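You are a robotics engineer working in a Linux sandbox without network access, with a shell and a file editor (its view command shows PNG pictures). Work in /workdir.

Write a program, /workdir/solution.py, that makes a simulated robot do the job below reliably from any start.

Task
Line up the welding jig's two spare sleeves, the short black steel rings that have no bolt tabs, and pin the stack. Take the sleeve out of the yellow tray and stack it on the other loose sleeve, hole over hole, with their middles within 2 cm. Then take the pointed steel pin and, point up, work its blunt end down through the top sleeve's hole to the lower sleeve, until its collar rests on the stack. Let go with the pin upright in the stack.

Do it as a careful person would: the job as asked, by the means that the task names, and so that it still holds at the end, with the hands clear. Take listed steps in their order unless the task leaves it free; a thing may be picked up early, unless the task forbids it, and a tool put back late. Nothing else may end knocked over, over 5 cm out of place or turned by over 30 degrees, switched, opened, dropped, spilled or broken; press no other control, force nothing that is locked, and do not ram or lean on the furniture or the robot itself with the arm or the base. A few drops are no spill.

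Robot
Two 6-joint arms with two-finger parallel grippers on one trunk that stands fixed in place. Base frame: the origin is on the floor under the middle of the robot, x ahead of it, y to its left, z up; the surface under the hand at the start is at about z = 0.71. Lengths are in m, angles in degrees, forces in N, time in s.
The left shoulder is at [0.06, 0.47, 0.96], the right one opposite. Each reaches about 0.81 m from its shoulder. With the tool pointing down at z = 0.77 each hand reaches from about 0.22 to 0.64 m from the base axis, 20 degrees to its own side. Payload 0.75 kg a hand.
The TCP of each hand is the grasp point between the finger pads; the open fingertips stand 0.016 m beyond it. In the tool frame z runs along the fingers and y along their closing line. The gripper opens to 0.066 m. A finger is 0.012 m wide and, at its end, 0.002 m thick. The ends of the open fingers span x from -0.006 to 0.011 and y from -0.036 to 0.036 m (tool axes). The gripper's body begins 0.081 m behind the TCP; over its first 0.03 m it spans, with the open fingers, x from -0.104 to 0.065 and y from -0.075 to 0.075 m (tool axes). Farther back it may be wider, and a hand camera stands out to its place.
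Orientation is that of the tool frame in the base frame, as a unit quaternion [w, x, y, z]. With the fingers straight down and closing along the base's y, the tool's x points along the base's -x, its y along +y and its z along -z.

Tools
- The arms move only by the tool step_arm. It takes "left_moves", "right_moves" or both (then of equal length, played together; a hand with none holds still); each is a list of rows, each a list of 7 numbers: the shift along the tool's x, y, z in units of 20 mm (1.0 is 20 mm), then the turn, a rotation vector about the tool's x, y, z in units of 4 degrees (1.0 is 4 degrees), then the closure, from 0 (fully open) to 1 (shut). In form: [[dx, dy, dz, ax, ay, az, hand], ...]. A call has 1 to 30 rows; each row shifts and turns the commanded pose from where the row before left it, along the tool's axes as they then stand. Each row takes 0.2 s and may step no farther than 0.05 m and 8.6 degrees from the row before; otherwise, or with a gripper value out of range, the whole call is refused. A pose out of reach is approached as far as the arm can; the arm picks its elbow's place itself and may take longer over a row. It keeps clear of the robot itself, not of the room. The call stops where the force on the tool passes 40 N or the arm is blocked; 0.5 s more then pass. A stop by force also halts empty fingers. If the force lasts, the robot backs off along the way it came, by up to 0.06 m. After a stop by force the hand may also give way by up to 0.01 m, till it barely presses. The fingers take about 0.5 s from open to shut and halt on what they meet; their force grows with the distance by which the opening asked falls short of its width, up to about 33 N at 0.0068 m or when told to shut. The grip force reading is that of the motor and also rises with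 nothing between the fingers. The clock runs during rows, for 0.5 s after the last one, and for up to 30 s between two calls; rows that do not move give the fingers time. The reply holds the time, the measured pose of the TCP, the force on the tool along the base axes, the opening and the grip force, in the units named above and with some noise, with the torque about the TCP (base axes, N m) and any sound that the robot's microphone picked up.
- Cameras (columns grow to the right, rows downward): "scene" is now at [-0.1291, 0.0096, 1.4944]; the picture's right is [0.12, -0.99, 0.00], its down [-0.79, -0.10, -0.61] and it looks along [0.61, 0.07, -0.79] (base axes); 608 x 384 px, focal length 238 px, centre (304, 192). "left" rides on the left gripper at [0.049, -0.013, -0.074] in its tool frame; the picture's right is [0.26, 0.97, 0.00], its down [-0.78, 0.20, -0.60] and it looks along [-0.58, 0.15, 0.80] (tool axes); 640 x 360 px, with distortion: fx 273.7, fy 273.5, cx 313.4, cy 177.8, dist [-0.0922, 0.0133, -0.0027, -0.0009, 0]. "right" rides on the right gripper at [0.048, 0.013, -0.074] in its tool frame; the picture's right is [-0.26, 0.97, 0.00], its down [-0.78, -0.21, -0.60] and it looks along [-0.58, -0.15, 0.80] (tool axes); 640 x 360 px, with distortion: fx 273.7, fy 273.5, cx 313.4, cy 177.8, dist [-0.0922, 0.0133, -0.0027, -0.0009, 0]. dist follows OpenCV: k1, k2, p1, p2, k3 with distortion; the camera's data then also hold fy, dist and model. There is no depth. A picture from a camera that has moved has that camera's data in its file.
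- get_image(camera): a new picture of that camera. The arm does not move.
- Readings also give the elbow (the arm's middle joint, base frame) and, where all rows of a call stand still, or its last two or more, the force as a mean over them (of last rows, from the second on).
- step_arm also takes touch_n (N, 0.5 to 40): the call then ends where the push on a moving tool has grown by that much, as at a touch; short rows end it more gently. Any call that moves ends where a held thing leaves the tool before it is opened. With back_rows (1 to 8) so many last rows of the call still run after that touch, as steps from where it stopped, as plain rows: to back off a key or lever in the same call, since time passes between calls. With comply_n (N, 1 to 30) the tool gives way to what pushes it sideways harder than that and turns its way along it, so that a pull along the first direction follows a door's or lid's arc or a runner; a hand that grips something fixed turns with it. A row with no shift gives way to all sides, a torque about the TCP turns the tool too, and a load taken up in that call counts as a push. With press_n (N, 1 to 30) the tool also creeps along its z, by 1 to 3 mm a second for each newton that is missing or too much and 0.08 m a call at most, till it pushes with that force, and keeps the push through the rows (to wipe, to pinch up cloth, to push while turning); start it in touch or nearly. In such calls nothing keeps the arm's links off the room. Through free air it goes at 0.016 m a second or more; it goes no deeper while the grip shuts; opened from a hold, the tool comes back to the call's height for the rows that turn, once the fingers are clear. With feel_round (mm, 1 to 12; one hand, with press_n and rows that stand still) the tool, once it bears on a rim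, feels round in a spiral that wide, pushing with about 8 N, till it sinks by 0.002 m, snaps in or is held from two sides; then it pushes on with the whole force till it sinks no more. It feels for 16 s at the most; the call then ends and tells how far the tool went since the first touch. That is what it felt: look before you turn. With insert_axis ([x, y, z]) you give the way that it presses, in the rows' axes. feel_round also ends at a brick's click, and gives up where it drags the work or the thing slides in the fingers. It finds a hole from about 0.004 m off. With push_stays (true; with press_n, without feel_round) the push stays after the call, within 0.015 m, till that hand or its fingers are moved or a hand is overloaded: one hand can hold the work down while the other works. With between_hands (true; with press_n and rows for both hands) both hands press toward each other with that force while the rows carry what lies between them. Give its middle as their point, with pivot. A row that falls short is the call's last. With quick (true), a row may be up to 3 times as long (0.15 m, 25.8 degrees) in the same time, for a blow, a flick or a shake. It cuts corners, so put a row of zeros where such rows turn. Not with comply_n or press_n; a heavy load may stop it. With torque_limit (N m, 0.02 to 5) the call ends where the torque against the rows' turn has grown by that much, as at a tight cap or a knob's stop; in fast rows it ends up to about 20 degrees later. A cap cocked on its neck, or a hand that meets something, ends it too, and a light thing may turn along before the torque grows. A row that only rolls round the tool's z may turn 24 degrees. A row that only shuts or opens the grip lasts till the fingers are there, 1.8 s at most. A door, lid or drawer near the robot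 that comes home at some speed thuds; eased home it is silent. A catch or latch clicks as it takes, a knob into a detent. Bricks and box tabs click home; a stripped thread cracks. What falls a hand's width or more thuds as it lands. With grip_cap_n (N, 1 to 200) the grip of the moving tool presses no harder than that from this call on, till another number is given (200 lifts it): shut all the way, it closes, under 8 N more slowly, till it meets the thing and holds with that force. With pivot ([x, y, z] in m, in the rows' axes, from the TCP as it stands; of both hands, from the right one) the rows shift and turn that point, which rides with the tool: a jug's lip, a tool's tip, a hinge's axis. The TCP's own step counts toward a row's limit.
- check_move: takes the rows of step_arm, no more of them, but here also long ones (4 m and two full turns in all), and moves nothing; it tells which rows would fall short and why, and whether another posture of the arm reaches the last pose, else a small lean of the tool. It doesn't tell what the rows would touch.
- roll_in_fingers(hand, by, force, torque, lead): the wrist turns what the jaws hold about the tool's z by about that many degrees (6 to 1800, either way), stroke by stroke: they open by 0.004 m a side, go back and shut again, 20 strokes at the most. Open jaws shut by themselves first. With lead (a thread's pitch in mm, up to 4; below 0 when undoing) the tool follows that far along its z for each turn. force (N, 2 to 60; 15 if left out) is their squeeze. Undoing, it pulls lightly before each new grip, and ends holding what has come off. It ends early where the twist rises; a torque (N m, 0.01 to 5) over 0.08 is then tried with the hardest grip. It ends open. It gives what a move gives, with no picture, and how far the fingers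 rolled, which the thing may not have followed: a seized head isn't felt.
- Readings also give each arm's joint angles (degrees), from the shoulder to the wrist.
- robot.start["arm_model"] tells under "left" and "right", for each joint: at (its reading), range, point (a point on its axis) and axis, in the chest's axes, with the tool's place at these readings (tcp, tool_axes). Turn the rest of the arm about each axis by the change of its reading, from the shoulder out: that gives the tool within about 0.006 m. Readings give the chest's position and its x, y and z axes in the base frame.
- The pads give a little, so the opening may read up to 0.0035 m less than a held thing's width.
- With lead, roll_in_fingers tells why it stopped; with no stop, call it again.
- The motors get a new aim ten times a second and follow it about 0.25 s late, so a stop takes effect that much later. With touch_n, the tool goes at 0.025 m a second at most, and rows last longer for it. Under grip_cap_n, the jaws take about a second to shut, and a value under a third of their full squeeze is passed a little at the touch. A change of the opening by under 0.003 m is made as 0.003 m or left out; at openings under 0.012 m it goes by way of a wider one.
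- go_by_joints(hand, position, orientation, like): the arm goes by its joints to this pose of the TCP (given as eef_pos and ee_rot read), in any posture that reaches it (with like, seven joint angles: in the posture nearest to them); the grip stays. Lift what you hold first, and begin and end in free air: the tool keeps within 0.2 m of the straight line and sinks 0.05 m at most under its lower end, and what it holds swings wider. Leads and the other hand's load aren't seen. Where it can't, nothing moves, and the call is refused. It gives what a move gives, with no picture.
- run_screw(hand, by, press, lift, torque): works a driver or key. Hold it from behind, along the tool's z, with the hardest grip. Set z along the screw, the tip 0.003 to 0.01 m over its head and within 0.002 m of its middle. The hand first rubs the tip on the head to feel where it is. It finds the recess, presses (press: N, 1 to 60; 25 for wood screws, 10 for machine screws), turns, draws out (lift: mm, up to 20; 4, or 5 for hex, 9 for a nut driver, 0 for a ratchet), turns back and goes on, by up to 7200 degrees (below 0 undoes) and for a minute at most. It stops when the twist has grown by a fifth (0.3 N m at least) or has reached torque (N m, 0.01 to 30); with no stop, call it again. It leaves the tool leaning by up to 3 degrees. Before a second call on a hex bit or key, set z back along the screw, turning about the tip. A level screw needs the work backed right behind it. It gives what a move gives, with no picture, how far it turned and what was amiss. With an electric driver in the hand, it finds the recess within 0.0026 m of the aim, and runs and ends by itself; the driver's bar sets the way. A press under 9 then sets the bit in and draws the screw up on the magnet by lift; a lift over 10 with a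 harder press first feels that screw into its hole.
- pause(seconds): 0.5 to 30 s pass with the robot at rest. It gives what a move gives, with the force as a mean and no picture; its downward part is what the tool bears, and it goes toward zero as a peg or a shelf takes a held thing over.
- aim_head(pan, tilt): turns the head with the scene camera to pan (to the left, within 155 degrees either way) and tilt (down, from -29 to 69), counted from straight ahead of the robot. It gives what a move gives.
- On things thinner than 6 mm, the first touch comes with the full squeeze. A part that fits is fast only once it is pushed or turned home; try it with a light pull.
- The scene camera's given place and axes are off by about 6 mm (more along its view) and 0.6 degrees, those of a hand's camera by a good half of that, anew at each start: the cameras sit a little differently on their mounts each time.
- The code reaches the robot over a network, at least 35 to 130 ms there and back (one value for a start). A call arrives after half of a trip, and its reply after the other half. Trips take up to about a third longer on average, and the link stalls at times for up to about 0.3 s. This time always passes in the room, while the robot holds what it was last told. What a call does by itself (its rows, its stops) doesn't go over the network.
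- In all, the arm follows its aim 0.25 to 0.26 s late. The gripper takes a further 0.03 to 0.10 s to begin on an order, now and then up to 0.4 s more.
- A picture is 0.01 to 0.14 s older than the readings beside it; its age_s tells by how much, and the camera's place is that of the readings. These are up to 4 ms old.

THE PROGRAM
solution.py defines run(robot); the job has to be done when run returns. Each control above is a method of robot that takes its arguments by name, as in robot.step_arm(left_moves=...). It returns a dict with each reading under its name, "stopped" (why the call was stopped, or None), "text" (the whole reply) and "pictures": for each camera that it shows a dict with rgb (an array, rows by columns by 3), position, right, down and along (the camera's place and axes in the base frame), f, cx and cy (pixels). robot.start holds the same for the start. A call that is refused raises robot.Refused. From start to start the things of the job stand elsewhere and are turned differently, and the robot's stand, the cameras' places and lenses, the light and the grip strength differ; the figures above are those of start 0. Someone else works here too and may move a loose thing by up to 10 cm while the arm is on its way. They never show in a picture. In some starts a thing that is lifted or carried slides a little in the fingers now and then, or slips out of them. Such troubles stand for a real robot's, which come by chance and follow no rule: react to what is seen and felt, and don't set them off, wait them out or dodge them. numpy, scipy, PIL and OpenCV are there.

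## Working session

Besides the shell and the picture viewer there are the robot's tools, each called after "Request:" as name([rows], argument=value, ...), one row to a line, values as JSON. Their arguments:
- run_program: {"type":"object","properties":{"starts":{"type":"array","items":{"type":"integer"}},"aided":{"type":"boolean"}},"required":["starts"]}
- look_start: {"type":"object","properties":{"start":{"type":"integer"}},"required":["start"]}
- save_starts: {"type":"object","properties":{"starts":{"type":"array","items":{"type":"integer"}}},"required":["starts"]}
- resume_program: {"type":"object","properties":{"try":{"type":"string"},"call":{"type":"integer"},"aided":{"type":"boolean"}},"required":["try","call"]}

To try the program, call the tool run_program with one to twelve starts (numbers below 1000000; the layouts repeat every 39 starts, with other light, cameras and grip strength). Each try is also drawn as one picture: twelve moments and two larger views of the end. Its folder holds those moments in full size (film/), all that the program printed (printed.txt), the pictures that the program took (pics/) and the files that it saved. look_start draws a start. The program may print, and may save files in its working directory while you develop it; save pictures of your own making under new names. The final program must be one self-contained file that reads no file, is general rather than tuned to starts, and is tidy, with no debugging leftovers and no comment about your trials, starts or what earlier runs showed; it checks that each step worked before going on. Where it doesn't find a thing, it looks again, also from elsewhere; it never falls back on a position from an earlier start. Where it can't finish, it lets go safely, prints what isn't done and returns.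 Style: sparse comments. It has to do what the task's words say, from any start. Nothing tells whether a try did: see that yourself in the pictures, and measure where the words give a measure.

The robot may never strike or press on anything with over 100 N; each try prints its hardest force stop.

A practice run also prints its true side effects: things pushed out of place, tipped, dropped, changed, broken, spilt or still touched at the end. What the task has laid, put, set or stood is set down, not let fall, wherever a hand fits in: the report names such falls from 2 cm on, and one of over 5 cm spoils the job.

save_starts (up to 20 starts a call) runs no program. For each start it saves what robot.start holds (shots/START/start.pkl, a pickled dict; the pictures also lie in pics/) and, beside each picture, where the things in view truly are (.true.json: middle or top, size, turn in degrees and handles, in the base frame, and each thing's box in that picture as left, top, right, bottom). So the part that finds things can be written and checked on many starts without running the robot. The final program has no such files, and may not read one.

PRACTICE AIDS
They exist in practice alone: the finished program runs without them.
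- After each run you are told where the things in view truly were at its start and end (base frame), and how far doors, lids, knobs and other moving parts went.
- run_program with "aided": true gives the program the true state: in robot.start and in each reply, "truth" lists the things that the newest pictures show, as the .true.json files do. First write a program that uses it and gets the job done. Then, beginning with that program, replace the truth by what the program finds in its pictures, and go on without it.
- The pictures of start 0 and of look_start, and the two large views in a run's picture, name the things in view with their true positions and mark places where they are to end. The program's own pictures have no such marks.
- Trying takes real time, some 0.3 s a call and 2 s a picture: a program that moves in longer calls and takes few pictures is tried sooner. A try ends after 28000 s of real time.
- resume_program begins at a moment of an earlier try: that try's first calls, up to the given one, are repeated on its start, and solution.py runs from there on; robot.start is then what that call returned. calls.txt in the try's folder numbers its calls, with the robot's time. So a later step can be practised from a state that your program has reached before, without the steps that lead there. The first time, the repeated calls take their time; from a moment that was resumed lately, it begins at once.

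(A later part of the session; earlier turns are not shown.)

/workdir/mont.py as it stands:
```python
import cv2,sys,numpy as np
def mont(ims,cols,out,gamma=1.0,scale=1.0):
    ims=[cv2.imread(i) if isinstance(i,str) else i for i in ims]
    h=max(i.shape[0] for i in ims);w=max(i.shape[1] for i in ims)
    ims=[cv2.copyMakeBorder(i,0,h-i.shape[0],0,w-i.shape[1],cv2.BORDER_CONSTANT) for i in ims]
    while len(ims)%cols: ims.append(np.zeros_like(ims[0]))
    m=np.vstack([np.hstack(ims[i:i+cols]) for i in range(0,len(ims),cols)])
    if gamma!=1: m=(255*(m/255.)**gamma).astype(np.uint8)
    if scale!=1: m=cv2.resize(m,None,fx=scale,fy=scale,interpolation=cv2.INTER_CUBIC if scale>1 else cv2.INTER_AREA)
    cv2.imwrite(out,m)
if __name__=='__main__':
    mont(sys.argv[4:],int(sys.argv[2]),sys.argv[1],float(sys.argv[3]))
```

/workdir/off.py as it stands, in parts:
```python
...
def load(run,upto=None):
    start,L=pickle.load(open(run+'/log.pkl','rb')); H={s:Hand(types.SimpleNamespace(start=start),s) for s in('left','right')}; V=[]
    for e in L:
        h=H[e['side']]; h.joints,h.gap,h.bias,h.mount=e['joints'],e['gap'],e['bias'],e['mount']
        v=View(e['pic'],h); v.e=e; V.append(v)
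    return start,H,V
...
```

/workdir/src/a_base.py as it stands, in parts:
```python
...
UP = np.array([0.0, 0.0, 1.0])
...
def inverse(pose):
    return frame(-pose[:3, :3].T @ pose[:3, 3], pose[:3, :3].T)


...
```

```bash
cd /workdir; cat src/d_job.py
```

```text
# Poses (x, y, z, heading, lean) of the left tool that sweep the bench and vary every wrist joint.
SWEEP = [(0.38, 0.17, 0.91, 0, -25), (0.36, 0.15, 0.94, 10, -30), (0.42, 0.14, 0.91, -35, 30),
         (0.41, 0.14, 0.88, -60, -10), (0.24, 0.01, 0.88, -10, -15), (0.29, 0.03, 0.90, -110, -20),
         (0.37, 0.04, 0.88, -115, -15), (0.36, -0.03, 0.87, -120, 30), (0.37, 0.08, 0.87, -105, 30),
         (0.38, 0.31, 0.88, -150, -25), (0.39, 0.34, 0.91, -145, -25), (0.33, 0.27, 0.89, -110, -20)]
SLEEVE_GRIP, PIN_GRIP = 0.019, 0.05


def pad_at(point, axes):
    return frame(point - axes @ PAD, axes)


def clearance(tool, points):
    """The least distance from the hand to the points."""
    local = apply(inverse(tool), points)[:, None]
    outside = np.maximum(np.maximum(HAND_BOXES[:, 0] - local, local - HAND_BOXES[:, 1]), 0)
    return np.linalg.norm(outside, axis=-1).min()


def rests(part, ring, height, play):
    """Whether a part's foot is at this height of a ring, on its axis to within the play."""
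    return (not part.holder and level_distance(part.foot, ring.foot) < play
            and abs(part.foot[2] - ring.at(height)[2]) < 0.006 and part.axis[2] > 0.99)


class Job:
    def __init__(self, robot):
        self.hand, self.idle = Hand(robot, "left"), Hand(robot, "right")
        self.upper = self.lower = self.pin = self.held = self.socket = self.view = None
        self.bushes, self.lost = [], []

    # Looking

    def survey(self):
        hand, views = self.hand, []
        for x, y, z, heading, lean in SWEEP:
            hand.go(frame((x, y * hand.mirror, z), leaning(heading * DEG * hand.mirror, lean * DEG)))
            views.append(hand.look())
        if not hand.calibrated and not hand.calibrate(views):
            raise Trouble("the hand's camera could not be calibrated")
        rings = find_rings(views, (0.45, 0.05 * hand.mirror), 0.4)
        parts = rings + [ring.pin for ring in rings if ring.pin]
        plain = [ring for ring in rings if plainness(ring, views, parts) > 0.42]
        self.bushes = [ring for ring in rings if ring not in plain]
        self.upper = next((ring for ring in plain if in_tray(ring, views, parts)), None)
        self.lower = next((ring for ring in plain if not in_tray(ring, views, parts)), None)
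        self.socket = next((ring for ring in rings if ring.pin), None)
        if None in (self.upper, self.lower, self.socket):
            raise Trouble("the sleeves and the pin were not all found")
        self.pin = self.socket.pin

    def search(self):
        """Look around the place where a part was last seen."""
        hand, part, views = self.hand, self.lost[0], []
        held = [self.held] if self.held else []
        for turn, back in ((0, 0.14), (-45, 0.1), (35, 0.1), (0, 0.03), (-70, 0.16)):
            heading = hand.bearing(part.foot) + turn * DEG * hand.mirror
            place = [*part.foot[:2] - back * np.array([np.cos(heading), np.sin(heading)]), TABLE + 0.13]
            poses = [frame(place, leaning(heading, lean * DEG)) for lean in (0, 12, 24, 36)]
            pose = next((pose for pose in poses if hand.solve(pose) is not None and hand.accepts([pose])), None)
            if pose is None:
                continue
            self.travel(pose)
            views.append(hand.look())
            if len(views) < 2:
                continue
            rings = find_rings(views, part.foot, 0.16, held)
            known = [other for other in self.things() if other.shape is SLEEVE and not other.holder]
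            for ring in rings:
                if all(norm(ring.foot - other.foot) > 0.03 for other in known) and plainness(ring, views, rings + held) > 0.42:
                    part.local, part.sunk = frame(ring.foot), ring.sunk
                    self.lost.remove(part)
                    return
        raise Trouble("a part was not found again")

    def things(self, *without):
        parts = (self.pin, self.upper, self.lower, *self.bushes)
        return [part for part in parts if part and part not in without and part not in self.lost]

    def track(self, part, view, reach):
        """Measure a standing part afresh; it has to be close to where it was."""
        others = [other for other in self.things(part, *self.bushes)
                  if other.holder or other.foot[2] > part.foot[2] + (-0.02 if other.shape is PIN else 0.02)]
        fitted, shown = Part(part.shape, frame(part.foot), part.sunk), part.share_shown(view, others)
        if shown < 0.08:
            return
        along, tilt = 0.003 if shown > 0.6 else 0.0002, (1.0 if part.shape is PIN else 0.1) * DEG
        if fitted.fit([view], 0.01, along, tilt, reach, others) < 0.6:
            self.lost.append(part)
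            raise Trouble("a part is not where it was")
        part.local = fitted.local

    def track_held(self, view, *behind):
        """Measure how the held part sits in the fingers."""
        part = self.held
        for reach in (5, 14, 30):
            fitted = copy(part)
            if fitted.fit([view], 0.005, 0.005, 5 * DEG, reach, behind) > 0.65:
                if not behind or norm_max(fitted.points() - part.points()) > 0.0007:
                    part.local = fitted.local
                return
        raise Trouble("the held part is not where it was in the fingers")

    # Planning

    def postures(self, point, lean):
        """Headings from which the pads reach a point at this lean, with their costs, best first."""
        hand, obstacles, found = self.hand, self.obstacles(), []
        obstacles = obstacles[np.linalg.norm((obstacles - point)[:, :2], axis=1) > 0.025]
        for turn in np.arange(-110, 61, 10) * DEG * hand.mirror:
            pose = pad_at(point, leaning(hand.bearing(point) + turn, lean))
            poses = [backed(pose, 0.07), raised(pose, 0.04), pose]
            joints = [hand.solve(p) for p in poses]
            stretch = norm(backed(pose, hand.wrist_length)[:3, 3] - hand.shoulder)
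            if any(q is None for q in joints) or stretch > hand.REACH:
                continue
            bend, room = min(q[4] for q in joints), min(clearance(p, obstacles) for p in poses)
            if bend > 13 * DEG and room > 0.008:
                cost = ((turn / (50 * DEG)) ** 2 + (max(28 * DEG - bend, 0) / (10 * DEG)) ** 2
                        + (max(stretch - 0.565, 0) / 0.012) ** 2 + (max(0.03 - room, 0) / 0.01) ** 2)
                found.append((cost, hand.bearing(point) + turn))
        return sorted(found)

    def plan(self, points, leans):
        """One lean for all the points, and a heading for each."""
        options = {lean: [self.postures(point, lean) for point in points] for lean in leans}
        while True:
            costs = {lean: sum(found[0][0] for found in lists) + ((lean - 18 * DEG) / (10 * DEG)) ** 2
                     for lean, lists in options.items() if all(lists)}
            if not costs:
                raise Trouble("no posture of the arm reaches the part")
            lean = min(costs, key=costs.get)
            for point, found in zip(points, options[lean]):
                pose = pad_at(point - [0.008, 0, 0], leaning(found[0][1], lean))
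                if not self.hand.accepts([raised(backed(pose, 0.07), 0.1), backed(pose, 0.07), pose]):
                    found.pop(0)
                    break
            else:
                return lean, [found[0][1] for found in options[lean]]

    def obstacles(self):
        return np.vstack([part.points()[::4] for part in self.things(self.held)])

    def travel(self, goal):
        """Go to a pose on the lowest way that clears everything."""
        hand, obstacles = self.hand, self.obstacles()
        load = apply(self.held.local, np.vstack(self.held.pieces())[::4]) if self.held else FINGERTIP[None]
        for level in np.arange(0.78, 1.0, 0.015):
            poses = [raised(pose, max(level - pose[2, 3], 0)) for pose in (hand.pose, goal)]
            ends = [hand.solve(pose) for pose in poses]
            if any(joints is None for joints in ends):
                continue
            way = [hand.forward(joints) for joints in np.linspace(*ends, 16)]
            carried = np.vstack([apply(pose, load) for pose in way])
            if (carried[:, 2].min() > TABLE + 0.052 and cdist(carried, obstacles).min() > 0.018
                    and min(clearance(pose, obstacles) for pose in way) > 0.018 and hand.accepts(poses + [goal])):
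                hand.move(poses[0])
                hand.go(poses[1], goal, pace=0.02 if self.held else 0.03)
                return
        raise Trouble("there is no clear way")

    # Handling

    def take(self, part, height, axes):
        hand = self.hand
        self.travel(backed(pad_at(part.at(height), axes), 0.07))
        for distance, reach, tolerance in ((0.03, 20, LOOSE), (0.0, 8, SNUG), (0.0, 8, SNUG)):
            self.track(part, hand.look(), reach)
            hand.move(backed(pad_at(part.at(height), axes), distance), PAD, tolerance)
        hand.grip(0)
        part.hand_over(hand)
        self.held = part
        if abs(hand.gap - (0.0165 if part.shape is PIN else 0.04)) > 0.003:
            self.let_go()
            raise Trouble("the grip missed")
        hand.lift(part.local[:3, 3], 0.036 if part.shape is PIN else 0.012)
        part.sunk = 0.0
        self.view = hand.look()
        self.track_held(self.view)

    @property
    def lean(self):
        """The lean of the tool that holds the held part upright."""
        return np.arctan2(-self.held.local[0, 2], -self.held.local[2, 2])

    def over(self, foot, heading):
        """The tool's pose that stands the held part upright on a point."""
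        axes, local = leaning(heading, self.lean), self.held.local
        axes = rot(turn_between(axes @ local[:3, 2], UP)) @ axes
        return frame(foot - axes @ local[:3, 3], axes)

    def vantage(self, ring, pose):
        """A pose close to this one from which the camera sees the ring past the held part."""
        hand, view, options = self.hand, copy(self.view), []
        aside = unit(pose[:3, 1] * [1, 1, 0])
        for back, side in np.mgrid[0:0.061:0.02, -0.08:0.081:0.02].reshape(2, -1).T:
            shifted = frame(side * aside - back * np.cross(aside, UP)) @ pose
            view.pose = shifted @ hand.mount
            options.append((ring.share_shown(view, [self.held]) - 2 * np.hypot(back, side), shifted))
        for _, shifted in sorted(options, key=lambda option: -option[0]):
            if clearance(shifted, self.obstacles()) > 0.02 and hand.accepts([raised(shifted, 0.05), shifted]):
                return shifted
        raise Trouble("the ring cannot be seen past the held part")

    def land(self, ring):
        """Lower the held part onto the top of a ring, axis on axis; returns the heading and where it stopped."""
        hand, part = self.hand, self.held
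        grip = PIN_GRIP if part.shape is PIN else SLEEVE_GRIP
        heading = self.plan([ring.at(SLEEVE_HEIGHT + grip)], [self.lean])[1][0]
        self.travel(self.vantage(ring, self.over(ring.at(SLEEVE_HEIGHT + 0.03), heading)))
        for gap, reach, tolerance in ((0.016, 20, LOOSE), (0.007, 10, SNUG), (None, 6, None)):
            view = hand.look()
            self.track_held(view, *([ring] if part.shape is SLEEVE else []))
            self.track(ring, view, reach)
            if gap:
                hand.move(self.over(ring.at(SLEEVE_HEIGHT + gap), heading), part.local[:3, 3], tolerance)
        return heading, hand.sink(self.over(ring.at(SLEEVE_HEIGHT), heading), part.local[:3, 3], 0.006)

    def let_go(self):
        hand = self.hand
        self.held.hand_over(None)
        self.held = None
        hand.grip(OPENING)
        hand.move(backed(hand.pose, 0.04))

    def stack(self):
        hand, upper, lower = self.hand, self.upper, self.lower
        if not self.held:
            lean, headings = self.plan([upper.at(SLEEVE_GRIP), lower.at(SLEEVE_HEIGHT + SLEEVE_GRIP)], np.arange(14, 39, 4) * DEG)
            self.take(upper, SLEEVE_GRIP, leaning(headings[0], lean))
        if abs(self.land(lower)[1]) > 0.004:
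            raise Trouble("the sleeve did not come to rest on the other one")
        upper.sunk = SEAM
        self.let_go()
        view = hand.look()
        self.track(upper, view, 8)
        self.track(lower, view, 8)

    def insert(self):
        hand, pin, upper, lower = self.hand, self.pin, self.upper, self.lower
        if not self.held:
            lean, headings = self.plan([pin.at(PIN_GRIP), upper.at(SLEEVE_HEIGHT + PIN_GRIP)], np.arange(14, 47, 4) * DEG)
            self.take(pin, PIN_GRIP, leaning(headings[0], lean))
        heading, height = self.land(upper)
        if height > -0.005:
            raise Trouble("the pin missed the hole")
        seat = upper.foot * UP + lower.foot * [1, 1, 0]
        if abs(hand.sink(self.over(seat, heading), pin.local[:3, 3], 0.006)) > 0.004:
            raise Trouble("the pin's collar did not come to rest on the stack")
        pin.sunk = COLLAR_TOP
        self.let_go()
        view = hand.look()
        for part in (pin, upper, lower):
            self.track(part, view, 8)

    def recover(self):
        """Free the hand after a step that failed."""
        hand, part = self.hand, self.held
        if part and hand.gap < 0.006:
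            part.hand_over(None)
            self.held = None
            self.lost.append(part)
            hand.grip(OPENING)
        if hand.pose[2, 3] < TABLE + 0.11:
            hand.lift(part.local[:3, 3] if self.held else PAD, min(TABLE + 0.115 - hand.pose[2, 3], 0.035))

    def advance(self):
        """Take the next step; True once the job is done."""
        if self.pin is None:
            self.survey()
        elif self.lost:
            self.search()
        elif not rests(self.upper, self.lower, SLEEVE_HEIGHT, 0.004):
            self.stack()
        elif not rests(self.pin, self.upper, 0, 0.004):
            self.insert()
        else:
            return True
        return False


def run(robot):
    job = Job(robot)
    job.idle.go(frame((0.3, 0.4 * job.idle.mirror, 1.0), leaning(0, 0)))
    for _ in range(10):
        try:
            if job.advance():
                break
        except (Trouble, robot.Refused) as trouble:
            print(trouble)
            job.recover()
    job.hand.go(raised(backed(job.hand.pose, 0.04), 0.06))
```

```bash
cd /workdir; cat shim.py; echo -----; cat devhooks.py; echo -----; cat res.py sub.py off.py; echo ----; cat t12.py t15.py t17.py; ls runs
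```

```text
# ---- dev shim ----
import pickle as _pk, time as _time, traceback as _tb, sys as _sys, types as _types, os as _os
np.set_printoptions(suppress=True, linewidth=220, precision=2)
_LOG, _MOV = [], []
_look, _run, _send = Hand.look, run, Hand.send
_N = {"calls": 0, "all": 0}
class _Proxy:
    def __init__(self, robot): self._r, self.start, self.Refused = robot, robot.start, robot.Refused
    def __getattr__(self, name):
        f = getattr(self._r, name)
        def g(*a, **k):
            _N["all"] += 1
            _N["last"] = f(*a, **k)
            return _N["last"]
        return g
def _mod():
    m = _types.ModuleType("solmod"); _sys.modules["solmod"] = m
    for k, v in list(globals().items()):
        if isinstance(v, type) and k in ("Hand", "Job", "Part", "View"): v.__module__ = "solmod"; setattr(m, k, v)
class _P(_pk.Pickler):
    def persistent_id(self, o): return "PIN" if o is PIN else "SLEEVE" if o is SLEEVE else "robot" if isinstance(o, _Proxy) else None
class _U(_pk.Unpickler):
    def persistent_load(self, k): return {"PIN": PIN, "SLEEVE": SLEEVE, "robot": _N["robot"]}[k]
def checkpoint(job, name):
    _mod(); _P(open(f"ck_{name}.pkl", "wb")).dump((job, _N["all"], _N["start"])); print("checkpoint", name, "call", _N["all"])
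def restore(path):
    _mod(); job, _N["all"], _N["start"] = _U(open("/workdir/runs/" + path, "rb")).load(); return job
def _dev_look(self):
    d = self.robot.get_image(camera=self.side)
    v = View(d["pictures"][self.side], self)
    v.index = len(_LOG)
    _LOG.append(dict(side=self.side, pic=d["pictures"][self.side], joints=self.joints.copy(), gap=self.gap, truth=d.get("truth"),
                     bias=self.bias.copy(), mount=self.mount.copy(), where=_sys._getframe(1).f_code.co_name, fits=[]))
    return v
Hand.look = _dev_look
_fit = Part.fit
def _dev_fit(self, views, *a, **k):
    m = _fit(self, views, *a, **k)
    if len(views) <= 3:
        for v in views:
            if hasattr(v, "index") and v.index < len(_LOG):
                _LOG[v.index]["fits"].append(("pin" if self.shape is PIN else "sleeve", self.local.copy(), self.holder is not None, m, id(self)))
    return m
Part.fit = _dev_fit
exec(open("/workdir/devhooks.py").read())
def run(robot):
    _N["robot"], _N["start"] = _Proxy(robot), robot.start
    try:
        globals().get("experiment", _run)(_N["robot"])
    except Exception:
        print(_tb.format_exc())
    finally:
        _pk.dump((_N["start"], _LOG), open("log.pkl", "wb")); _pk.dump(_MOV, open("mov.pkl", "wb"))
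-----
def _wrap(cls, name, after=None, before=None):
    if not hasattr(cls, name): return
    f = getattr(cls, name)
    def g(self, *a, **k):
        if before: before(self, *a, **k)
        try: r = f(self, *a, **k)
        except Trouble as t:
            _say("  !", name, t, "view", len(_LOG) - 1, "call", _N["all"]); raise
        if after: after(self, r, *a, **k)
        return r
    setattr(cls, name, g)
_F = open("dev.txt", "w")
def _say(*a): print(*a, file=_F, flush=True)
def _nm(j, p): return "pin" if p is j.pin else "upper" if p is j.upper else "lower" if p is j.lower else "?"
def _send2(self, path):
    _N["calls"] += 1
    try: _send(self, path)
    finally: _MOV.append((self.side, self.command.copy(), self.joints.copy(), len(path), "", self.gap, len(_LOG)))
    if _N["last"]["stopped"] or "sound" in _N["last"]["text"] or "heard" in _N["last"]["text"]: _say("TEXT", [l for l in _N["last"]["text"].splitlines() if "ound" in l or "heard" in l])
Hand.send = _send2
def _m(view): return _LOG[view.index]["fits"][-1][3] if _LOG[view.index]["fits"] else -1
def _tr(j, r, part, view, reach):
    s = ""
    if j.held: s = "rel %s" % ((j.held.foot - part.at(.03)) * 1e3)
    _say("  v%d %s %s m %.2f %s" % (view.index, _nm(j, part), (part.foot * 1e3).round(1), _m(view), s))
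_wrap(Job, "track", _tr)
def _th(j, r, view, *b):
    l = j.held.local
    _say("  v%d held %s ax %s m %.2f gap %.4f" % (view.index, (l[:3, 3] * 1e3).round(1), np.degrees([np.arctan2(-l[0, 2], -l[2, 2]), l[1, 2]]).round(1), _m(view), j.hand.gap))
_wrap(Job, "track_held", _th)
_wrap(Job, "plan", lambda j, r, *a: _say("plan", np.degrees(r[0]).round(1), np.degrees(r[1])))
def _sb(h, *a): _N["c0"] = _N["calls"]
def _er(h, goal, point): return h.error(goal, point) * np.repeat([1e3, 57.3], 3)
_wrap(Hand, "move", lambda h, r, goal, point=PAD, tol=LOOSE: _say("    move", _N["calls"] - _N["c0"], _er(h, goal, point)) if tol is SNUG or _N["calls"] - _N["c0"] > 4 else None, _sb)
_wrap(Hand, "sink", lambda h, r, goal, point, d: _say("    sink", _N["calls"] - _N["c0"], _er(h, goal, point), "lag %.2f %.2f" % (np.degrees(h.lag), np.degrees(h.free_lag))), _sb)
_wrap(Hand, "lift", lambda h, r, *a: _say("    lift", _N["calls"] - _N["c0"]), _sb)
_wrap(Hand, "grip", lambda h, r, o: _say("    grip", o, h.gap))
_wrap(Hand, "calibrate", lambda h, r, v: _say("cal", r, np.degrees(h.bias)))
_wrap(Job, "survey", lambda j, r: _say("survey", [(_nm(j, p), (p.foot * 1e3).round().tolist(), round(p.match, 2)) for p in j.things()]))
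_wrap(Job, "search", lambda j, r: _say("search", [(_nm(j, p), (p.foot * 1e3).round().tolist()) for p in j.things(*j.bushes)]))
def _adv(j):
    _N["adv"] = _N.get("adv", 0) + 1
    _mod(); _P(open("ck_%d.pkl" % _N["all"], "wb")).dump((j, _N["all"], _N["start"])); _say("== advance, call", _N["all"])
_wrap(Job, "advance", None, _adv)
_wrap(Job, "take"); _wrap(Job, "travel")
-----
import sys,glob
for r in sys.argv[1:]:
    for d in sorted(glob.glob(f'/workdir/runs/{r}*')):
        print('#####',d.split('/')[-1]); print(open(d+'/dev.txt').read(), open(d+'/printed.txt').read())
def sub(f,*pairs):
    s=open('/workdir/'+f).read()
    for a,b in zip(pairs[::2],pairs[1::2]):
        assert s.count(a)==1,(f,a,s.count(a)); s=s.replace(a,b)
    open('/workdir/'+f,'w').write(s)
import pickle,types,sys,glob,time
exec(''.join(open(f).read() for f in sorted(glob.glob('/workdir/src/[a-x]_*.py'))))
from mont import mont
np.set_printoptions(suppress=True,linewidth=220,precision=2)
def replay(run,side='left',idx=1):
    data=pickle.load(open(run+'/log.pkl','rb')); start,L=data[0],data[idx]
    h=Hand(types.SimpleNamespace(start=start),side); V=[]
    for t,r,d in L: h.note(r); V.append(View(d['pictures'][side],h))
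    return start,h,V
def overlay(view,parts,box=None,s=3,gamma=.6,others=None):
    im=view.rgb[:,:,::-1].copy(); im=(255*(im/255.)**gamma).astype(np.uint8)
    c,_=cv2.findContours(view.fingers,cv2.RETR_LIST,cv2.CHAIN_APPROX_NONE)
    im=cv2.resize(im,None,fx=s,fy=s,interpolation=cv2.INTER_CUBIC)
    cv2.drawContours(im,[k*s+s//2 for k in c],-1,(255,128,0),1)
    for k,p in enumerate(parts):
        o=p.outline(view,parts[:k] if others is None else others)
        if o is None: continue
        g,w=find_edges(view.grey,o[1],o[2],o[3],2.5)
        for uv,gg,ww in zip(o[1],g,w): cv2.circle(im,tuple(np.round(((uv+.5)*s-.5)*8).astype(int)),8,(0,255,0) if abs(gg)<1 and ww>.1 else (0,0,255),-1,cv2.LINE_AA,3)
    if box: im=im[box[1]*s:box[3]*s,box[0]*s:box[2]*s]
    return im
def load(run,upto=None):
    start,L=pickle.load(open(run+'/log.pkl','rb')); H={s:Hand(types.SimpleNamespace(start=start),s) for s in('left','right')}; V=[]
    for e in L:
        h=H[e['side']]; h.joints,h.gap,h.bias,h.mount=e['joints'],e['gap'],e['bias'],e['mount']
        v=View(e['pic'],h); v.e=e; V.append(v)
    return start,H,V
def truth(st,name): return [np.array(t['centre']) for t in st['truth'] if t['name']==name]
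def surveyed(run):
    import os
    st,H,V=load(run); h=H['left']; f=run+'/cal.pkl'; V=V[:12]
    if os.path.exists(f): h.bias,h.mount=pickle.load(open(f,'rb'))
    else:
        h.bias,h.mount=V[0].e['bias'],V[0].e['mount']; h.calibrate(V); pickle.dump((h.bias,h.mount),open(f,'wb'))
    for v in V: v.refresh()
    return st,h,V
import types as _t
_m=_t.ModuleType('solmod'); sys.modules['solmod']=_m
for _k in ('Hand','Job','Part','View'): setattr(_m,_k,globals()[_k])
class _U(pickle.Unpickler):
    def persistent_load(self,k): return {'PIN':PIN,'SLEEVE':SLEEVE,'robot':types.SimpleNamespace(check_move=lambda **k:{'text':'every row is in reach'})}[k]
def ckpt(path): return _U(open('/workdir/runs/'+path,'rb')).load()[0]
----
import pickle,sys,numpy as np
np.set_printoptions(suppress=True,linewidth=220,precision=2,formatter={'float':lambda x:'%7.2f'%x})
M=[m for m in pickle.load(open('runs/'+sys.argv[1]+'/mov.pkl','rb')) if m[0]==(sys.argv[4] if len(sys.argv)>4 else 'left')]
a,b=int(sys.argv[2]),int(sys.argv[3])
for p,m in zip(M,M[1:]):
    if a<=m[6]<=b: print(m[6],'%2d'%m[3],'q',np.degrees(m[2]),'off',np.degrees(m[1]-m[2]), '%.4f'%m[5])
from off import *
run=sys.argv[1]; st,H,V=load('runs/'+run); ims=[]
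for i in map(int,sys.argv[2:]):
    v=V[i]; h=v.hand; parts=[]
    for name,local,held,m,_ in v.e['fits']:
        p=Part(PIN if name=='pin' else SLEEVE,local); p.holder=h if held else None; parts.append(p); print(i,name,held,round(m,2),local[:3,3]*1e3)
    h.joints,h.bias,h.mount=v.e['joints'],v.e['bias'],v.e['mount']
    ims.append(overlay(v,parts,s=2))
cv2.imwrite('v/a.png',np.vstack(ims))
from off import *
for d in sorted(glob.glob('runs/021_*')):
    st,L=pickle.load(open(d+'/log.pkl','rb')); o=[]
    for i,e in enumerate(L[12:],12):
        h=[f for f in e['fits'] if f[2]]
        if h and e['truth']:
            t=[t for t in e['truth'] if t['name']==('locating pin' if h[0][0]=='pin' else 'spare bush')]
            if t: t=max(t,key=lambda t:t['centre'][2]); o.append((h[0][0][0],t['tilt']))
    print(d,' '.join('%s%s'%x for x in o))
002_start1
004_start0
005_start0
006_start0
006_start1
006_start3
007_start1
008_start13
009_start13
010_start13
010_start2
010_start23
010_start31
010_start32
010_start6
011_start1
012_start1
012_start3
013_start3
014_start1
015_start1
016_start1
017_start1
018_start1
018_start2
019_start1
020_start1
020_start13
020_start6
021_start0
021_start10
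021_start19
021_start2
021_start30
021_start36
021_start4
021_start5
021_start6
021_start7
021_start8
021_start9
022_start19
```

View /workdir/start0/pics/000_scene.png

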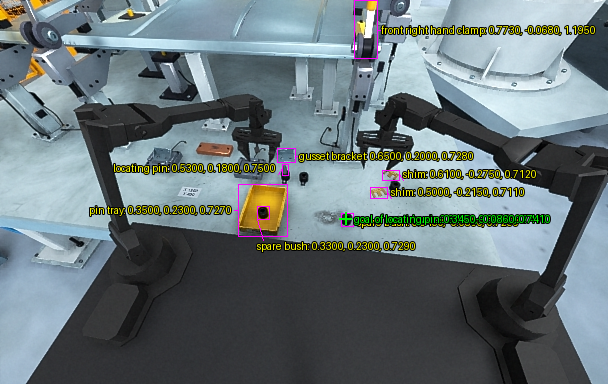

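```bash
cd /workdir; python3 res.py 021_start0 021_start19 021_start6 021_start4 | cut -c1-200
```

```text
##### 021_start0
== advance, call 1
cal True [ 0.   -0.11 -0.03 -1.22  3.11  0.33]
survey [('pin', [524.0, 184.0, 711.0], 0.92), ('upper', [322.0, 232.0, 714.0], 0.96), ('lower', [340.0, -84.0, 713.0], 0.99), ('?', [523.0, 104.0, 711.0], 0.9), ('?', [524.0, 184.0, 711.0], 0.84), ('?
== advance, call 25
plan 18.0 [  7.72 -63.15]
  v12 upper [320.6 231.1 715.6] m 0.93 
  v13 upper [320.7 231.6 714.9] m 0.92 
    move 2 [ 0.69 -0.71  0.19 -0.09 -0.44  0.17]
  v14 upper [320.6 231.8 714.7] m 0.82 
    move 0 [ 0.51 -0.49 -0.04 -0.09 -0.44  0.17]
    grip 0 0.0396
    lift 8
  v15 held [11.1  0.2 29.2] ax [15.4 -0.1] m 0.94 gap 0.0396
plan 15.4 [-63.15]
  v16 held [11.1  0.2 29.2] ax [15.4 -0.1] m 0.98 gap 0.0396
  v16 lower [338.6 -83.8 713. ] m 1.00 rel [-53.92 -22.05  21.15]
  v17 held [11.1  0.2 29.2] ax [15.4 -0.1] m 0.99 gap 0.0396
  v17 lower [339.5 -83.9 713. ] m 1.00 rel [ 0.22 -0.76 17.15]
    move 1 [ 0.9  -0.11 -0.25  0.12 -0.24  0.06]
  v18 held [11.1  0.2 29.2] ax [15.4 -0.1] m 0.99 gap 0.0396
  v18 lower [339.8 -83.6 712.9] m 1.00 rel [-1.24 -0.16  7.28]
    sink 15 [-0.91  0.69  0.62  0.11  0.14 -0.06] lag 0.85 0.27
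    grip 0.066 0.0655
  v19 upper [340.3 -83.5 743.1] m 1.00 
  v19 lower [339.9 -84.  712.9] m 1.00 
== advance, call 76
plan 18.0 [-41.67 -63.15]
  v20 pin [522.7 184.3 712.7] m 0.99 
  v21 pin [522.4 184.4 712.2] m 0.99 
    move 4 [ 0.    0.85 -0.15  0.1   0.12  0.03]
  v22 pin [522.5 184.5 711.6] m 0.92 
    move 0 [ 0.04  0.92 -0.73  0.1   0.12  0.03]
    grip 0 0.0166
    lift 13
  ! track_held the held part is not where it was in the fingers view 23 call 107
  ! take the held part is not where it was in the fingers view 23 call 107
  ! advance the held part is not where it was in the fingers view 23 call 107
    lift 8
== advance, call 115
plan 17.1 [-63.15]
  v24 held [21.   0.7 67.6] ax [12.8 -0.7] m 0.92 gap 0.0170
  v24 upper [339.1 -83.4 743.8] m 1.00 rel [-40.66   4.06  10.03]
  v25 held [21.7  0.4 69.8] ax [12.7 -0.5] m 0.94 gap 0.0170
  v25 upper [340.2 -83.7 743.8] m 0.99 rel [-4.9  -1.82 14.67]
    move 2 [-0.12 -0.09  0.08  0.04 -0.38 -0.02]
  v26 held [21.7  0.5 69.8] ax [12.7 -0.5] m 0.91 gap 0.0170
  v26 upper [340.  -84.  743.7] m 0.99 rel [0.25 0.42 7.01]
    sink 5 [ 1.58 -2.41  8.01 -0.9  -0.35 -0.15] lag -0.74 -0.63
    sink 5 [  0.88   0.13 -17.31  -0.23  -0.3   -0.13] lag 0.53 -0.63
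  ! advance the pin's collar did not come to rest on the stack view 26 call 135
== advance, call 135
  ! plan no posture of the arm reaches the part view 26 call 135
  ! advance no posture of the arm reaches the part view 26 call 135
== advance, call 135
  ! plan no posture of the arm reaches the part view 26 call 135
  ! advance no posture of the arm reaches the part view 26 call 135
== advance, call 135
  ! plan no posture of the arm reaches the part view 26 call 135
  ! advance no posture of the arm reaches the part view 26 call 135
== advance, call 135
  ! plan no posture of the arm reaches the part view 26 call 135
  ! advance no posture of the arm reaches the part view 26 call 135
== advance, call 135
  ! plan no posture of the arm reaches the part view 26 call 135
  ! advance no posture of the arm reaches the part view 26 call 135
== advance, call 135
  ! plan no posture of the arm reaches the part view 26 call 135
  ! advance no posture of the arm reaches the part view 26 call 135
 the held part is not where it was in the fingers
the pin's collar did not come to rest on the stack
no posture of the arm reaches the part
no posture of the arm reaches the part
no posture of the arm reaches the part
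no posture of the arm reaches the part
no posture of the arm reaches the part
no posture of the arm reaches the part

##### 021_start19
== advance, call 1
cal True [ 0.   -0.03 -0.02 -0.55  0.34 -1.69]
survey [('pin', [431.0, 132.0, 708.0], 0.89), ('upper', [230.0, 181.0, 711.0], 0.91), ('lower', [346.0, -158.0, 708.0], 1.0), ('?', [431.0, 52.0, 709.0], 0.83), ('?', [431.0, 131.0, 708.0], 0.72)]
== advance, call 25
plan 38.0 [-119.44  -55.53]
  v12 upper [230.7 183.  712.4] m 0.85 
  v13 upper [230.4 183.3 711.7] m 0.66 
    move 2 [ 0.97 -0.16  0.65 -0.27 -0.18 -0.26]
  ! track a part is not where it was view 14 call 39
  ! take a part is not where it was view 14 call 39
  ! advance a part is not where it was view 14 call 39
    lift 12
== advance, call 51
search [('pin', [431.0, 132.0, 708.0]), ('upper', [230.0, 182.0, 712.0]), ('lower', [346.0, -158.0, 708.0])]
== advance, call 68
plan 38.0 [-129.34  -55.53]
  v17 upper [230.  182.8 713.7] m 0.97 
    move 9 [   5.82 -169.25  -76.72  -42.85   51.68   -6.1 ]
  v18 upper [229.6 185.3 715.3] m 0.78 
    move 9 [-291.24   58.83  -70.21  -64.33   34.46  160.41]
  v19 upper [229.6 185.3 715.3] m -1.00 
  ! move the left arm was stopped: stopped in row 10 (left hand): the force on the tool passed its limit at 40 N (the readings are from after the stop); the commanded pose is now the measured one view
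  ! take the left arm was stopped: stopped in row 10 (left hand): the force on the tool passed its limit at 40 N (the readings are from after the stop); the commanded pose is now the measured one view
  ! advance the left arm was stopped: stopped in row 10 (left hand): the force on the tool passed its limit at 40 N (the readings are from after the stop); the commanded pose is now the measured one v
    lift 11
== advance, call 117
plan 38.0 [-129.19  -55.53]
== advance, call 130
plan 38.0 [-129.19  -55.53]
== advance, call 140
plan 38.0 [-129.19  -55.53]
== advance, call 150
plan 38.0 [-129.19  -55.53]
== advance, call 160
plan 38.0 [-129.19  -55.53]
== advance, call 170
plan 38.0 [-129.19  -55.53]
 a part is not where it was
the left arm was stopped: stopped in row 10 (left hand): the force on the tool passed its limit at 40 N (the readings are from after the stop); the commanded pose is now the measured one
row 9 steps farther than a row can; nothing moved
row 1 steps farther than a row can; nothing moved
row 1 steps farther than a row can; nothing moved
row 1 steps farther than a row can; nothing moved
row 1 steps farther than a row can; nothing moved
row 1 steps farther than a row can; nothing moved

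##### 021_start6
== advance, call 1
cal True [-0.   -0.08 -0.14 -3.45 -1.3  -1.62]
survey [('pin', [542.0, 90.0, 712.0], 0.97), ('upper', [341.0, 138.0, 715.0], 0.94), ('lower', [474.0, -97.0, 713.0], 1.0), ('?', [542.0, 90.0, 712.0], 0.79), ('?', [542.0, 10.0, 712.0], 0.87)]
== advance, call 25
  ! plan no posture of the arm reaches the part view 11 call 25
  ! advance no posture of the arm reaches the part view 11 call 25
== advance, call 25
  ! plan no posture of the arm reaches the part view 11 call 25
  ! advance no posture of the arm reaches the part view 11 call 25
== advance, call 25
  ! plan no posture of the arm reaches the part view 11 call 25
  ! advance no posture of the arm reaches the part view 11 call 25
== advance, call 25
  ! plan no posture of the arm reaches the part view 11 call 25
  ! advance no posture of the arm reaches the part view 11 call 25
== advance, call 25
  ! plan no posture of the arm reaches the part view 11 call 25
  ! advance no posture of the arm reaches the part view 11 call 25
== advance, call 25
  ! plan no posture of the arm reaches the part view 11 call 25
  ! advance no posture of the arm reaches the part view 11 call 25
== advance, call 25
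  ! plan no posture of the arm reaches the part view 11 call 25
  ! advance no posture of the arm reaches the part view 11 call 25
== advance, call 25
  ! plan no posture of the arm reaches the part view 11 call 25
  ! advance no posture of the arm reaches the part view 11 call 25
== advance, call 25
  ! plan no posture of the arm reaches the part view 11 call 25
  ! advance no posture of the arm reaches the part view 11 call 25
 no posture of the arm reaches the part
no posture of the arm reaches the part
no posture of the arm reaches the part
no posture of the arm reaches the part
no posture of the arm reaches the part
no posture of the arm reaches the part
no posture of the arm reaches the part
no posture of the arm reaches the part
no posture of the arm reaches the part

##### 021_start4
== advance, call 1
cal True [-0.   -0.08  0.13  0.95 -1.22  0.98]
survey [('pin', [481.0, 126.0, 709.0], 0.92), ('upper', [282.0, 177.0, 711.0], 0.92), ('lower', [295.0, -6.0, 708.0], 1.0), ('?', [481.0, 46.0, 710.0], 0.87), ('?', [482.0, 126.0, 708.0], 0.81)]
== advance, call 25
plan 18.0 [ -2.76 -63.68]
  v12 upper [280.4 176.7 713.4] m 0.97 
  v13 upper [280.1 176.7 712.7] m 0.94 
    move 5 [-0.59  0.64 -0.57  0.02  0.29  0.22]
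  v14 upper [280.2 177.  712.1] m 0.92 
    move 2 [ 0.6   0.61  0.53 -0.18 -0.14  0.09]
    grip 0 0.0398
    lift 7
  v15 held [ 9.3  0.1 23.6] ax [17.8  0.5] m 0.97 gap 0.0398
plan 17.8 [-63.68]
  v16 held [ 9.3  0.1 23.6] ax [17.8  0.5] m 0.93 gap 0.0398
  v16 lower [293.3  -5.6 708.9] m 0.97 rel [-53.25 -18.    23.41]
  v17 held [ 9.3  0.1 23.6] ax [17.8  0.5] m 0.95 gap 0.0398
  v17 lower [294.   -5.  708.9] m 0.96 rel [-5.37 -2.51 17.38]
    move 9 [ 1.14 -1.81  0.28 -0.26 -0.15  0.31]
  v18 held [ 8.9  0.3 24.2] ax [17.5 -0. ] m 0.93 gap 0.0398
  v18 lower [294.2  -4.9 708.8] m 1.00 rel [-0.87  1.26  6.38]
    sink 18 [-0.5   1.11  1.08  0.26  0.21 -0.21] lag 0.72 0.11
    grip 0.066 0.0658
  v19 upper [294.7  -5.9 738.3] m 0.98 
  v19 lower [294.6  -5.6 708.8] m 1.00 
== advance, call 90
plan 18.0 [-49.2  -63.74]
  v20 pin [481.5 126.6 709.6] m 0.97 
  v21 pin [481.4 126.9 709.6] m 1.00 
    move 3 [-0.92  0.9  -0.82 -0.07  0.06 -0.03]
  v22 pin [481.8 126.9 708.9] m 0.98 
    move 0 [-0.9   0.98 -1.54 -0.07  0.06 -0.03]
    grip 0 0.017
    lift 13
  v23 held [18.7  0.5 54.5] ax [14.7 -0.5] m 1.00 gap 0.0170
plan 14.7 [-63.74]
  v24 held [18.9  0.5 54.6] ax [14.9 -0.5] m 0.97 gap 0.0170
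  v24 upper [294.1  -6.6 739.3] m 1.00 rel [-34.97 -16.28  24.44]
  v25 held [18.8  0.6 54.4] ax [14.6 -0.6] m 1.00 gap 0.0170
  v25 upper [294.7  -5.9 739.4] m 0.98 rel [-0.86 -2.88 18.29]
    move 1 [ 0.26 -0.07 -0.61  0.16 -0.09 -0.02]
  v26 held [18.7  0.5 54.5] ax [14.6 -0.5] m 1.00 gap 0.0170
  v26 upper [294.5  -5.9 739.1] m 1.00 rel [0.06 0.01 7.86]
    sink 13 [ 0.26 -0.07  6.54 -0.21 -0.03  0.2 ] lag 0.19 0.19
    sink 15 [-0.34 -0.28 -1.49 -0.07 -0.02 -0.09] lag 0.72 0.10
    grip 0.066 0.0655
  v27 pin [295.2  -5.8 739.4] m 0.91 
  v27 upper [294.7  -5.5 738.8] m 1.00 
  v27 lower [294.8  -6.  708.8] m 1.00 
== advance, call 162
 
```

```bash
cd /workdir; python3 - <<'P'
import pickle,numpy as np
L=pickle.load(open('lay.pkl','rb'))
print(type(L)); 
k=list(L)[0] if isinstance(L,dict) else 0
print(L[k])
st=pickle.load(open('shots/0/start.pkl','rb')); print(st.keys())
import json,glob
for t in json.load(open(glob.glob('shots/0/pics/*scene.true.json')[0])): print(t)
P
```

```text
<class 'dict'>
(array([0.33 , 0.23 , 0.729]), array([ 0.345, -0.086,  0.725]), array([0.53, 0.18, 0.75]))
dict_keys(['stopped', 'text', 'time', 'left_eef_pos', 'left_ee_rot', 'left_ft_force', 'left_wrist_torque', 'left_grip_width', 'left_finger_force', 'left_joint angles', 'left_elbow', 'right_eef_pos', 'right_ee_rot', 'right_ft_force', 'right_wrist_torque', 'right_grip_width', 'right_finger_force', 'right_joint angles', 'right_elbow', 'chest position', 'chest axes', 'head pan, tilt', 'pictures', 'arm_model'])
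time_s
things
```

```bash
cd /workdir; python3 t15.py 021_start4 22 24; python3 - <<'P'
import json,glob
for t in json.load(open(glob.glob('shots/0/pics/*scene.true.json')[0]))['things']: print(t)
P
python3 t17.py
```

```text
22 pin False 0.98 [481.76 126.94 708.92]
24 pin True 0.97 [18.93  0.52 54.58]
24 sleeve False 1.0 [294.06  -6.59 739.27]
{'name': 'spare bush', 'centre': [0.33, 0.23, 0.729], 'size': [0.04, 0.04, 0.03], 'yaw': -90.0, 'tilt': 0, 'foot_top_z': [0.714, 0.744], 'box': [257, 206, 269, 219]}
{'name': 'spare bush', 'centre': [0.345, -0.086, 0.725], 'size': [0.04, 0.04, 0.03], 'yaw': -35.0, 'tilt': 0, 'foot_top_z': [0.71, 0.74], 'box': [341, 213, 353, 226]}
{'name': 'locating pin', 'centre': [0.53, 0.18, 0.75], 'size': [0.026, 0.026, 0.08], 'yaw': -90.0, 'tilt': 0, 'foot_top_z': [0.71, 0.79], 'box': [282, 164, 288, 175]}
{'name': 'pin tray', 'centre': [0.35, 0.23, 0.727], 'size': [0.152, 0.2, 0.035], 'yaw': -90.0, 'tilt': 0, 'foot_top_z': [0.71, 0.745], 'box': [238, 184, 287, 236]}
{'name': 'shim', 'centre': [0.5, -0.215, 0.711], 'size': [0.06, 0.04, 0.003], 'yaw': -65.0, 'tilt': 0, 'foot_top_z': [0.71, 0.713], 'box': [370, 187, 387, 198]}
{'name': 'gusset bracket', 'centre': [0.65, 0.2, 0.728], 'size': [0.08, 0.05, 0.036], 'yaw': -78.0, 'tilt': 0, 'foot_top_z': [0.71, 0.746], 'box': [277, 148, 295, 162]}
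{'name': 'shim', 'centre': [0.61, -0.275, 0.712], 'size': [0.06, 0.04, 0.005], 'yaw': -125.0, 'tilt': 0, 'foot_top_z': [0.71, 0.715], 'box': [382, 170, 399, 180]}
{'name': 'front right hand clamp', 'centre': [0.773, -0.068, 1.195], 'handles': [[0.747, -0.071, 1.31]], 'moves': 'turns', 'axis': [0.09, -1.0, 0.0], 'pivot': [0.701, -0.075, 1.175], 'now': -0.0, 'shut_open': [0.0, 75.0], 'box': [354, 0, 377, 58]}
runs/021_start0 s3 s2 s1 s1 p2 p1 p3 p4
runs/021_start10 s1 s3 s0 s1 p2 p4 p3 p4
runs/021_start19 
runs/021_start2 s1 s3 s0 s1 p2 p4 p4 p4
runs/021_start30 s1 s3 s0 s0 p2 p3 p4 p3
runs/021_start36 s1 s1 s1 s1 p1 p4 p4 p3
runs/021_start4 s1 s2 s1 s1 p0 p4 p3 p4
runs/021_start5 s1 s1 s1 s1 p1 p4 p4 p3
runs/021_start6 
runs/021_start7 s1 s2 s1 s1 p2 p4 p3 p4
runs/021_start8 s1 s3 s1 s1 p0 p4 p4 p4
runs/021_start9 s1 s2 s0 s0 p0 p3 p3 p2
```

View /workdir/v/a.png

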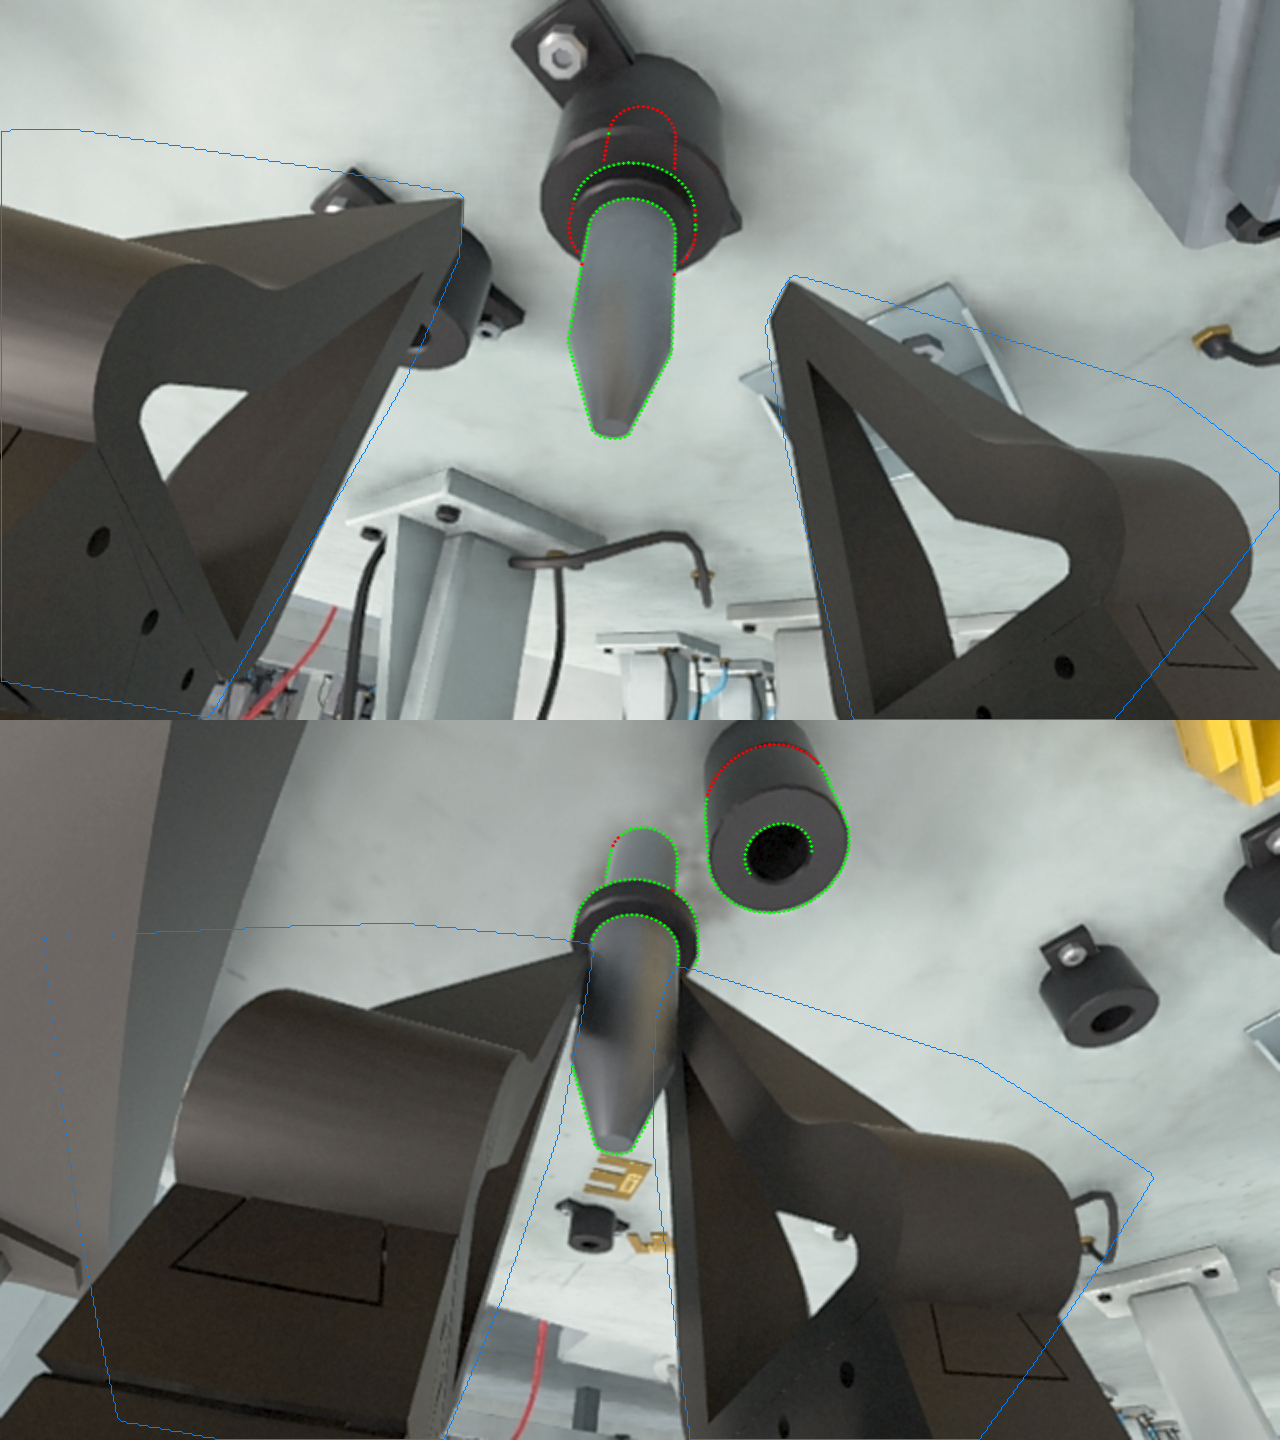

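```bash
cd /workdir; cat > t18.py <<'P'
from off import *
data=[]
for d in sorted(glob.glob('runs/021_*')):
    st,H,V=load(d); tool=None
    for i,v in enumerate(V[12:],12):
        for name,local,held,m,_ in v.e['fits'][-3:]:
            if name!='pin' or m<.85: continue
            if not held:
                if v.e['where']=='take': tool=v.tool
                ax=inverse(v.pose)[:3,:3]@UP; cam=inverse(v.pose)@local
            else:
                if tool is None: continue
                ax=inverse(v.e['mount'])[:3,:3]@tool[:3,:3].T@UP; cam=inverse(v.e['mount'])@local
                print(d,i,'grasp lean %.1f'%np.degrees(np.arctan2(-(tool[:3,:3].T@UP)[0],-(tool[:3,:3].T@UP)[2])),'fit %.1f'%np.degrees(np.arctan2(-local[0,2],-local[2,2])))
            if d.endswith('start0') and held: continue
            data.append((v,held,ax,cam))
print(len(data))
pickle.dump([(v.e['pic'],v.fingers,h,a,c) for v,h,a,c in data],open('v/pin.pkl','wb'))
P
python3 t18.py
```

```text
runs/021_start0 24 grasp lean 18.2 fit 12.8
runs/021_start0 25 grasp lean 18.2 fit 12.7
runs/021_start0 26 grasp lean 18.2 fit 12.7
runs/021_start10 23 grasp lean 17.9 fit 14.0
runs/021_start10 24 grasp lean 17.9 fit 14.2
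runs/021_start10 25 grasp lean 17.9 fit 13.9
runs/021_start10 26 grasp lean 17.9 fit 14.0
runs/021_start2 24 grasp lean 30.8 fit 26.8
runs/021_start2 25 grasp lean 30.8 fit 26.7
runs/021_start2 26 grasp lean 30.8 fit 26.7
runs/021_start30 23 grasp lean 34.3 fit 29.2
runs/021_start30 24 grasp lean 34.3 fit 29.3
runs/021_start30 25 grasp lean 34.3 fit 29.2
runs/021_start30 26 grasp lean 34.3 fit 29.1
runs/021_start36 23 grasp lean 34.2 fit 31.2
runs/021_start36 25 grasp lean 34.2 fit 31.2
runs/021_start36 26 grasp lean 34.2 fit 31.1
runs/021_start4 23 grasp lean 18.0 fit 14.7
runs/021_start4 24 grasp lean 18.0 fit 14.9
runs/021_start4 25 grasp lean 18.0 fit 14.6
runs/021_start4 26 grasp lean 18.0 fit 14.6
runs/021_start5 23 grasp lean 22.0 fit 19.7
runs/021_start5 24 grasp lean 22.0 fit 19.6
runs/021_start5 25 grasp lean 22.0 fit 19.6
runs/021_start5 26 grasp lean 22.0 fit 19.5
runs/021_start7 23 grasp lean 25.9 fit 21.6
runs/021_start7 24 grasp lean 25.9 fit 21.7
runs/021_start7 25 grasp lean 25.9 fit 21.7
runs/021_start7 26 grasp lean 25.9 fit 21.6
runs/021_start8 23 grasp lean 17.7 fit 14.6
runs/021_start8 24 grasp lean 17.7 fit 14.3
runs/021_start8 25 grasp lean 17.7 fit 14.2
runs/021_start8 26 grasp lean 17.7 fit 14.2
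runs/021_start9 23 grasp lean 18.1 fit 15.5
runs/021_start9 24 grasp lean 18.1 fit 15.6
runs/021_start9 25 grasp lean 18.1 fit 15.5
runs/021_start9 26 grasp lean 18.1 fit 15.5
67
```

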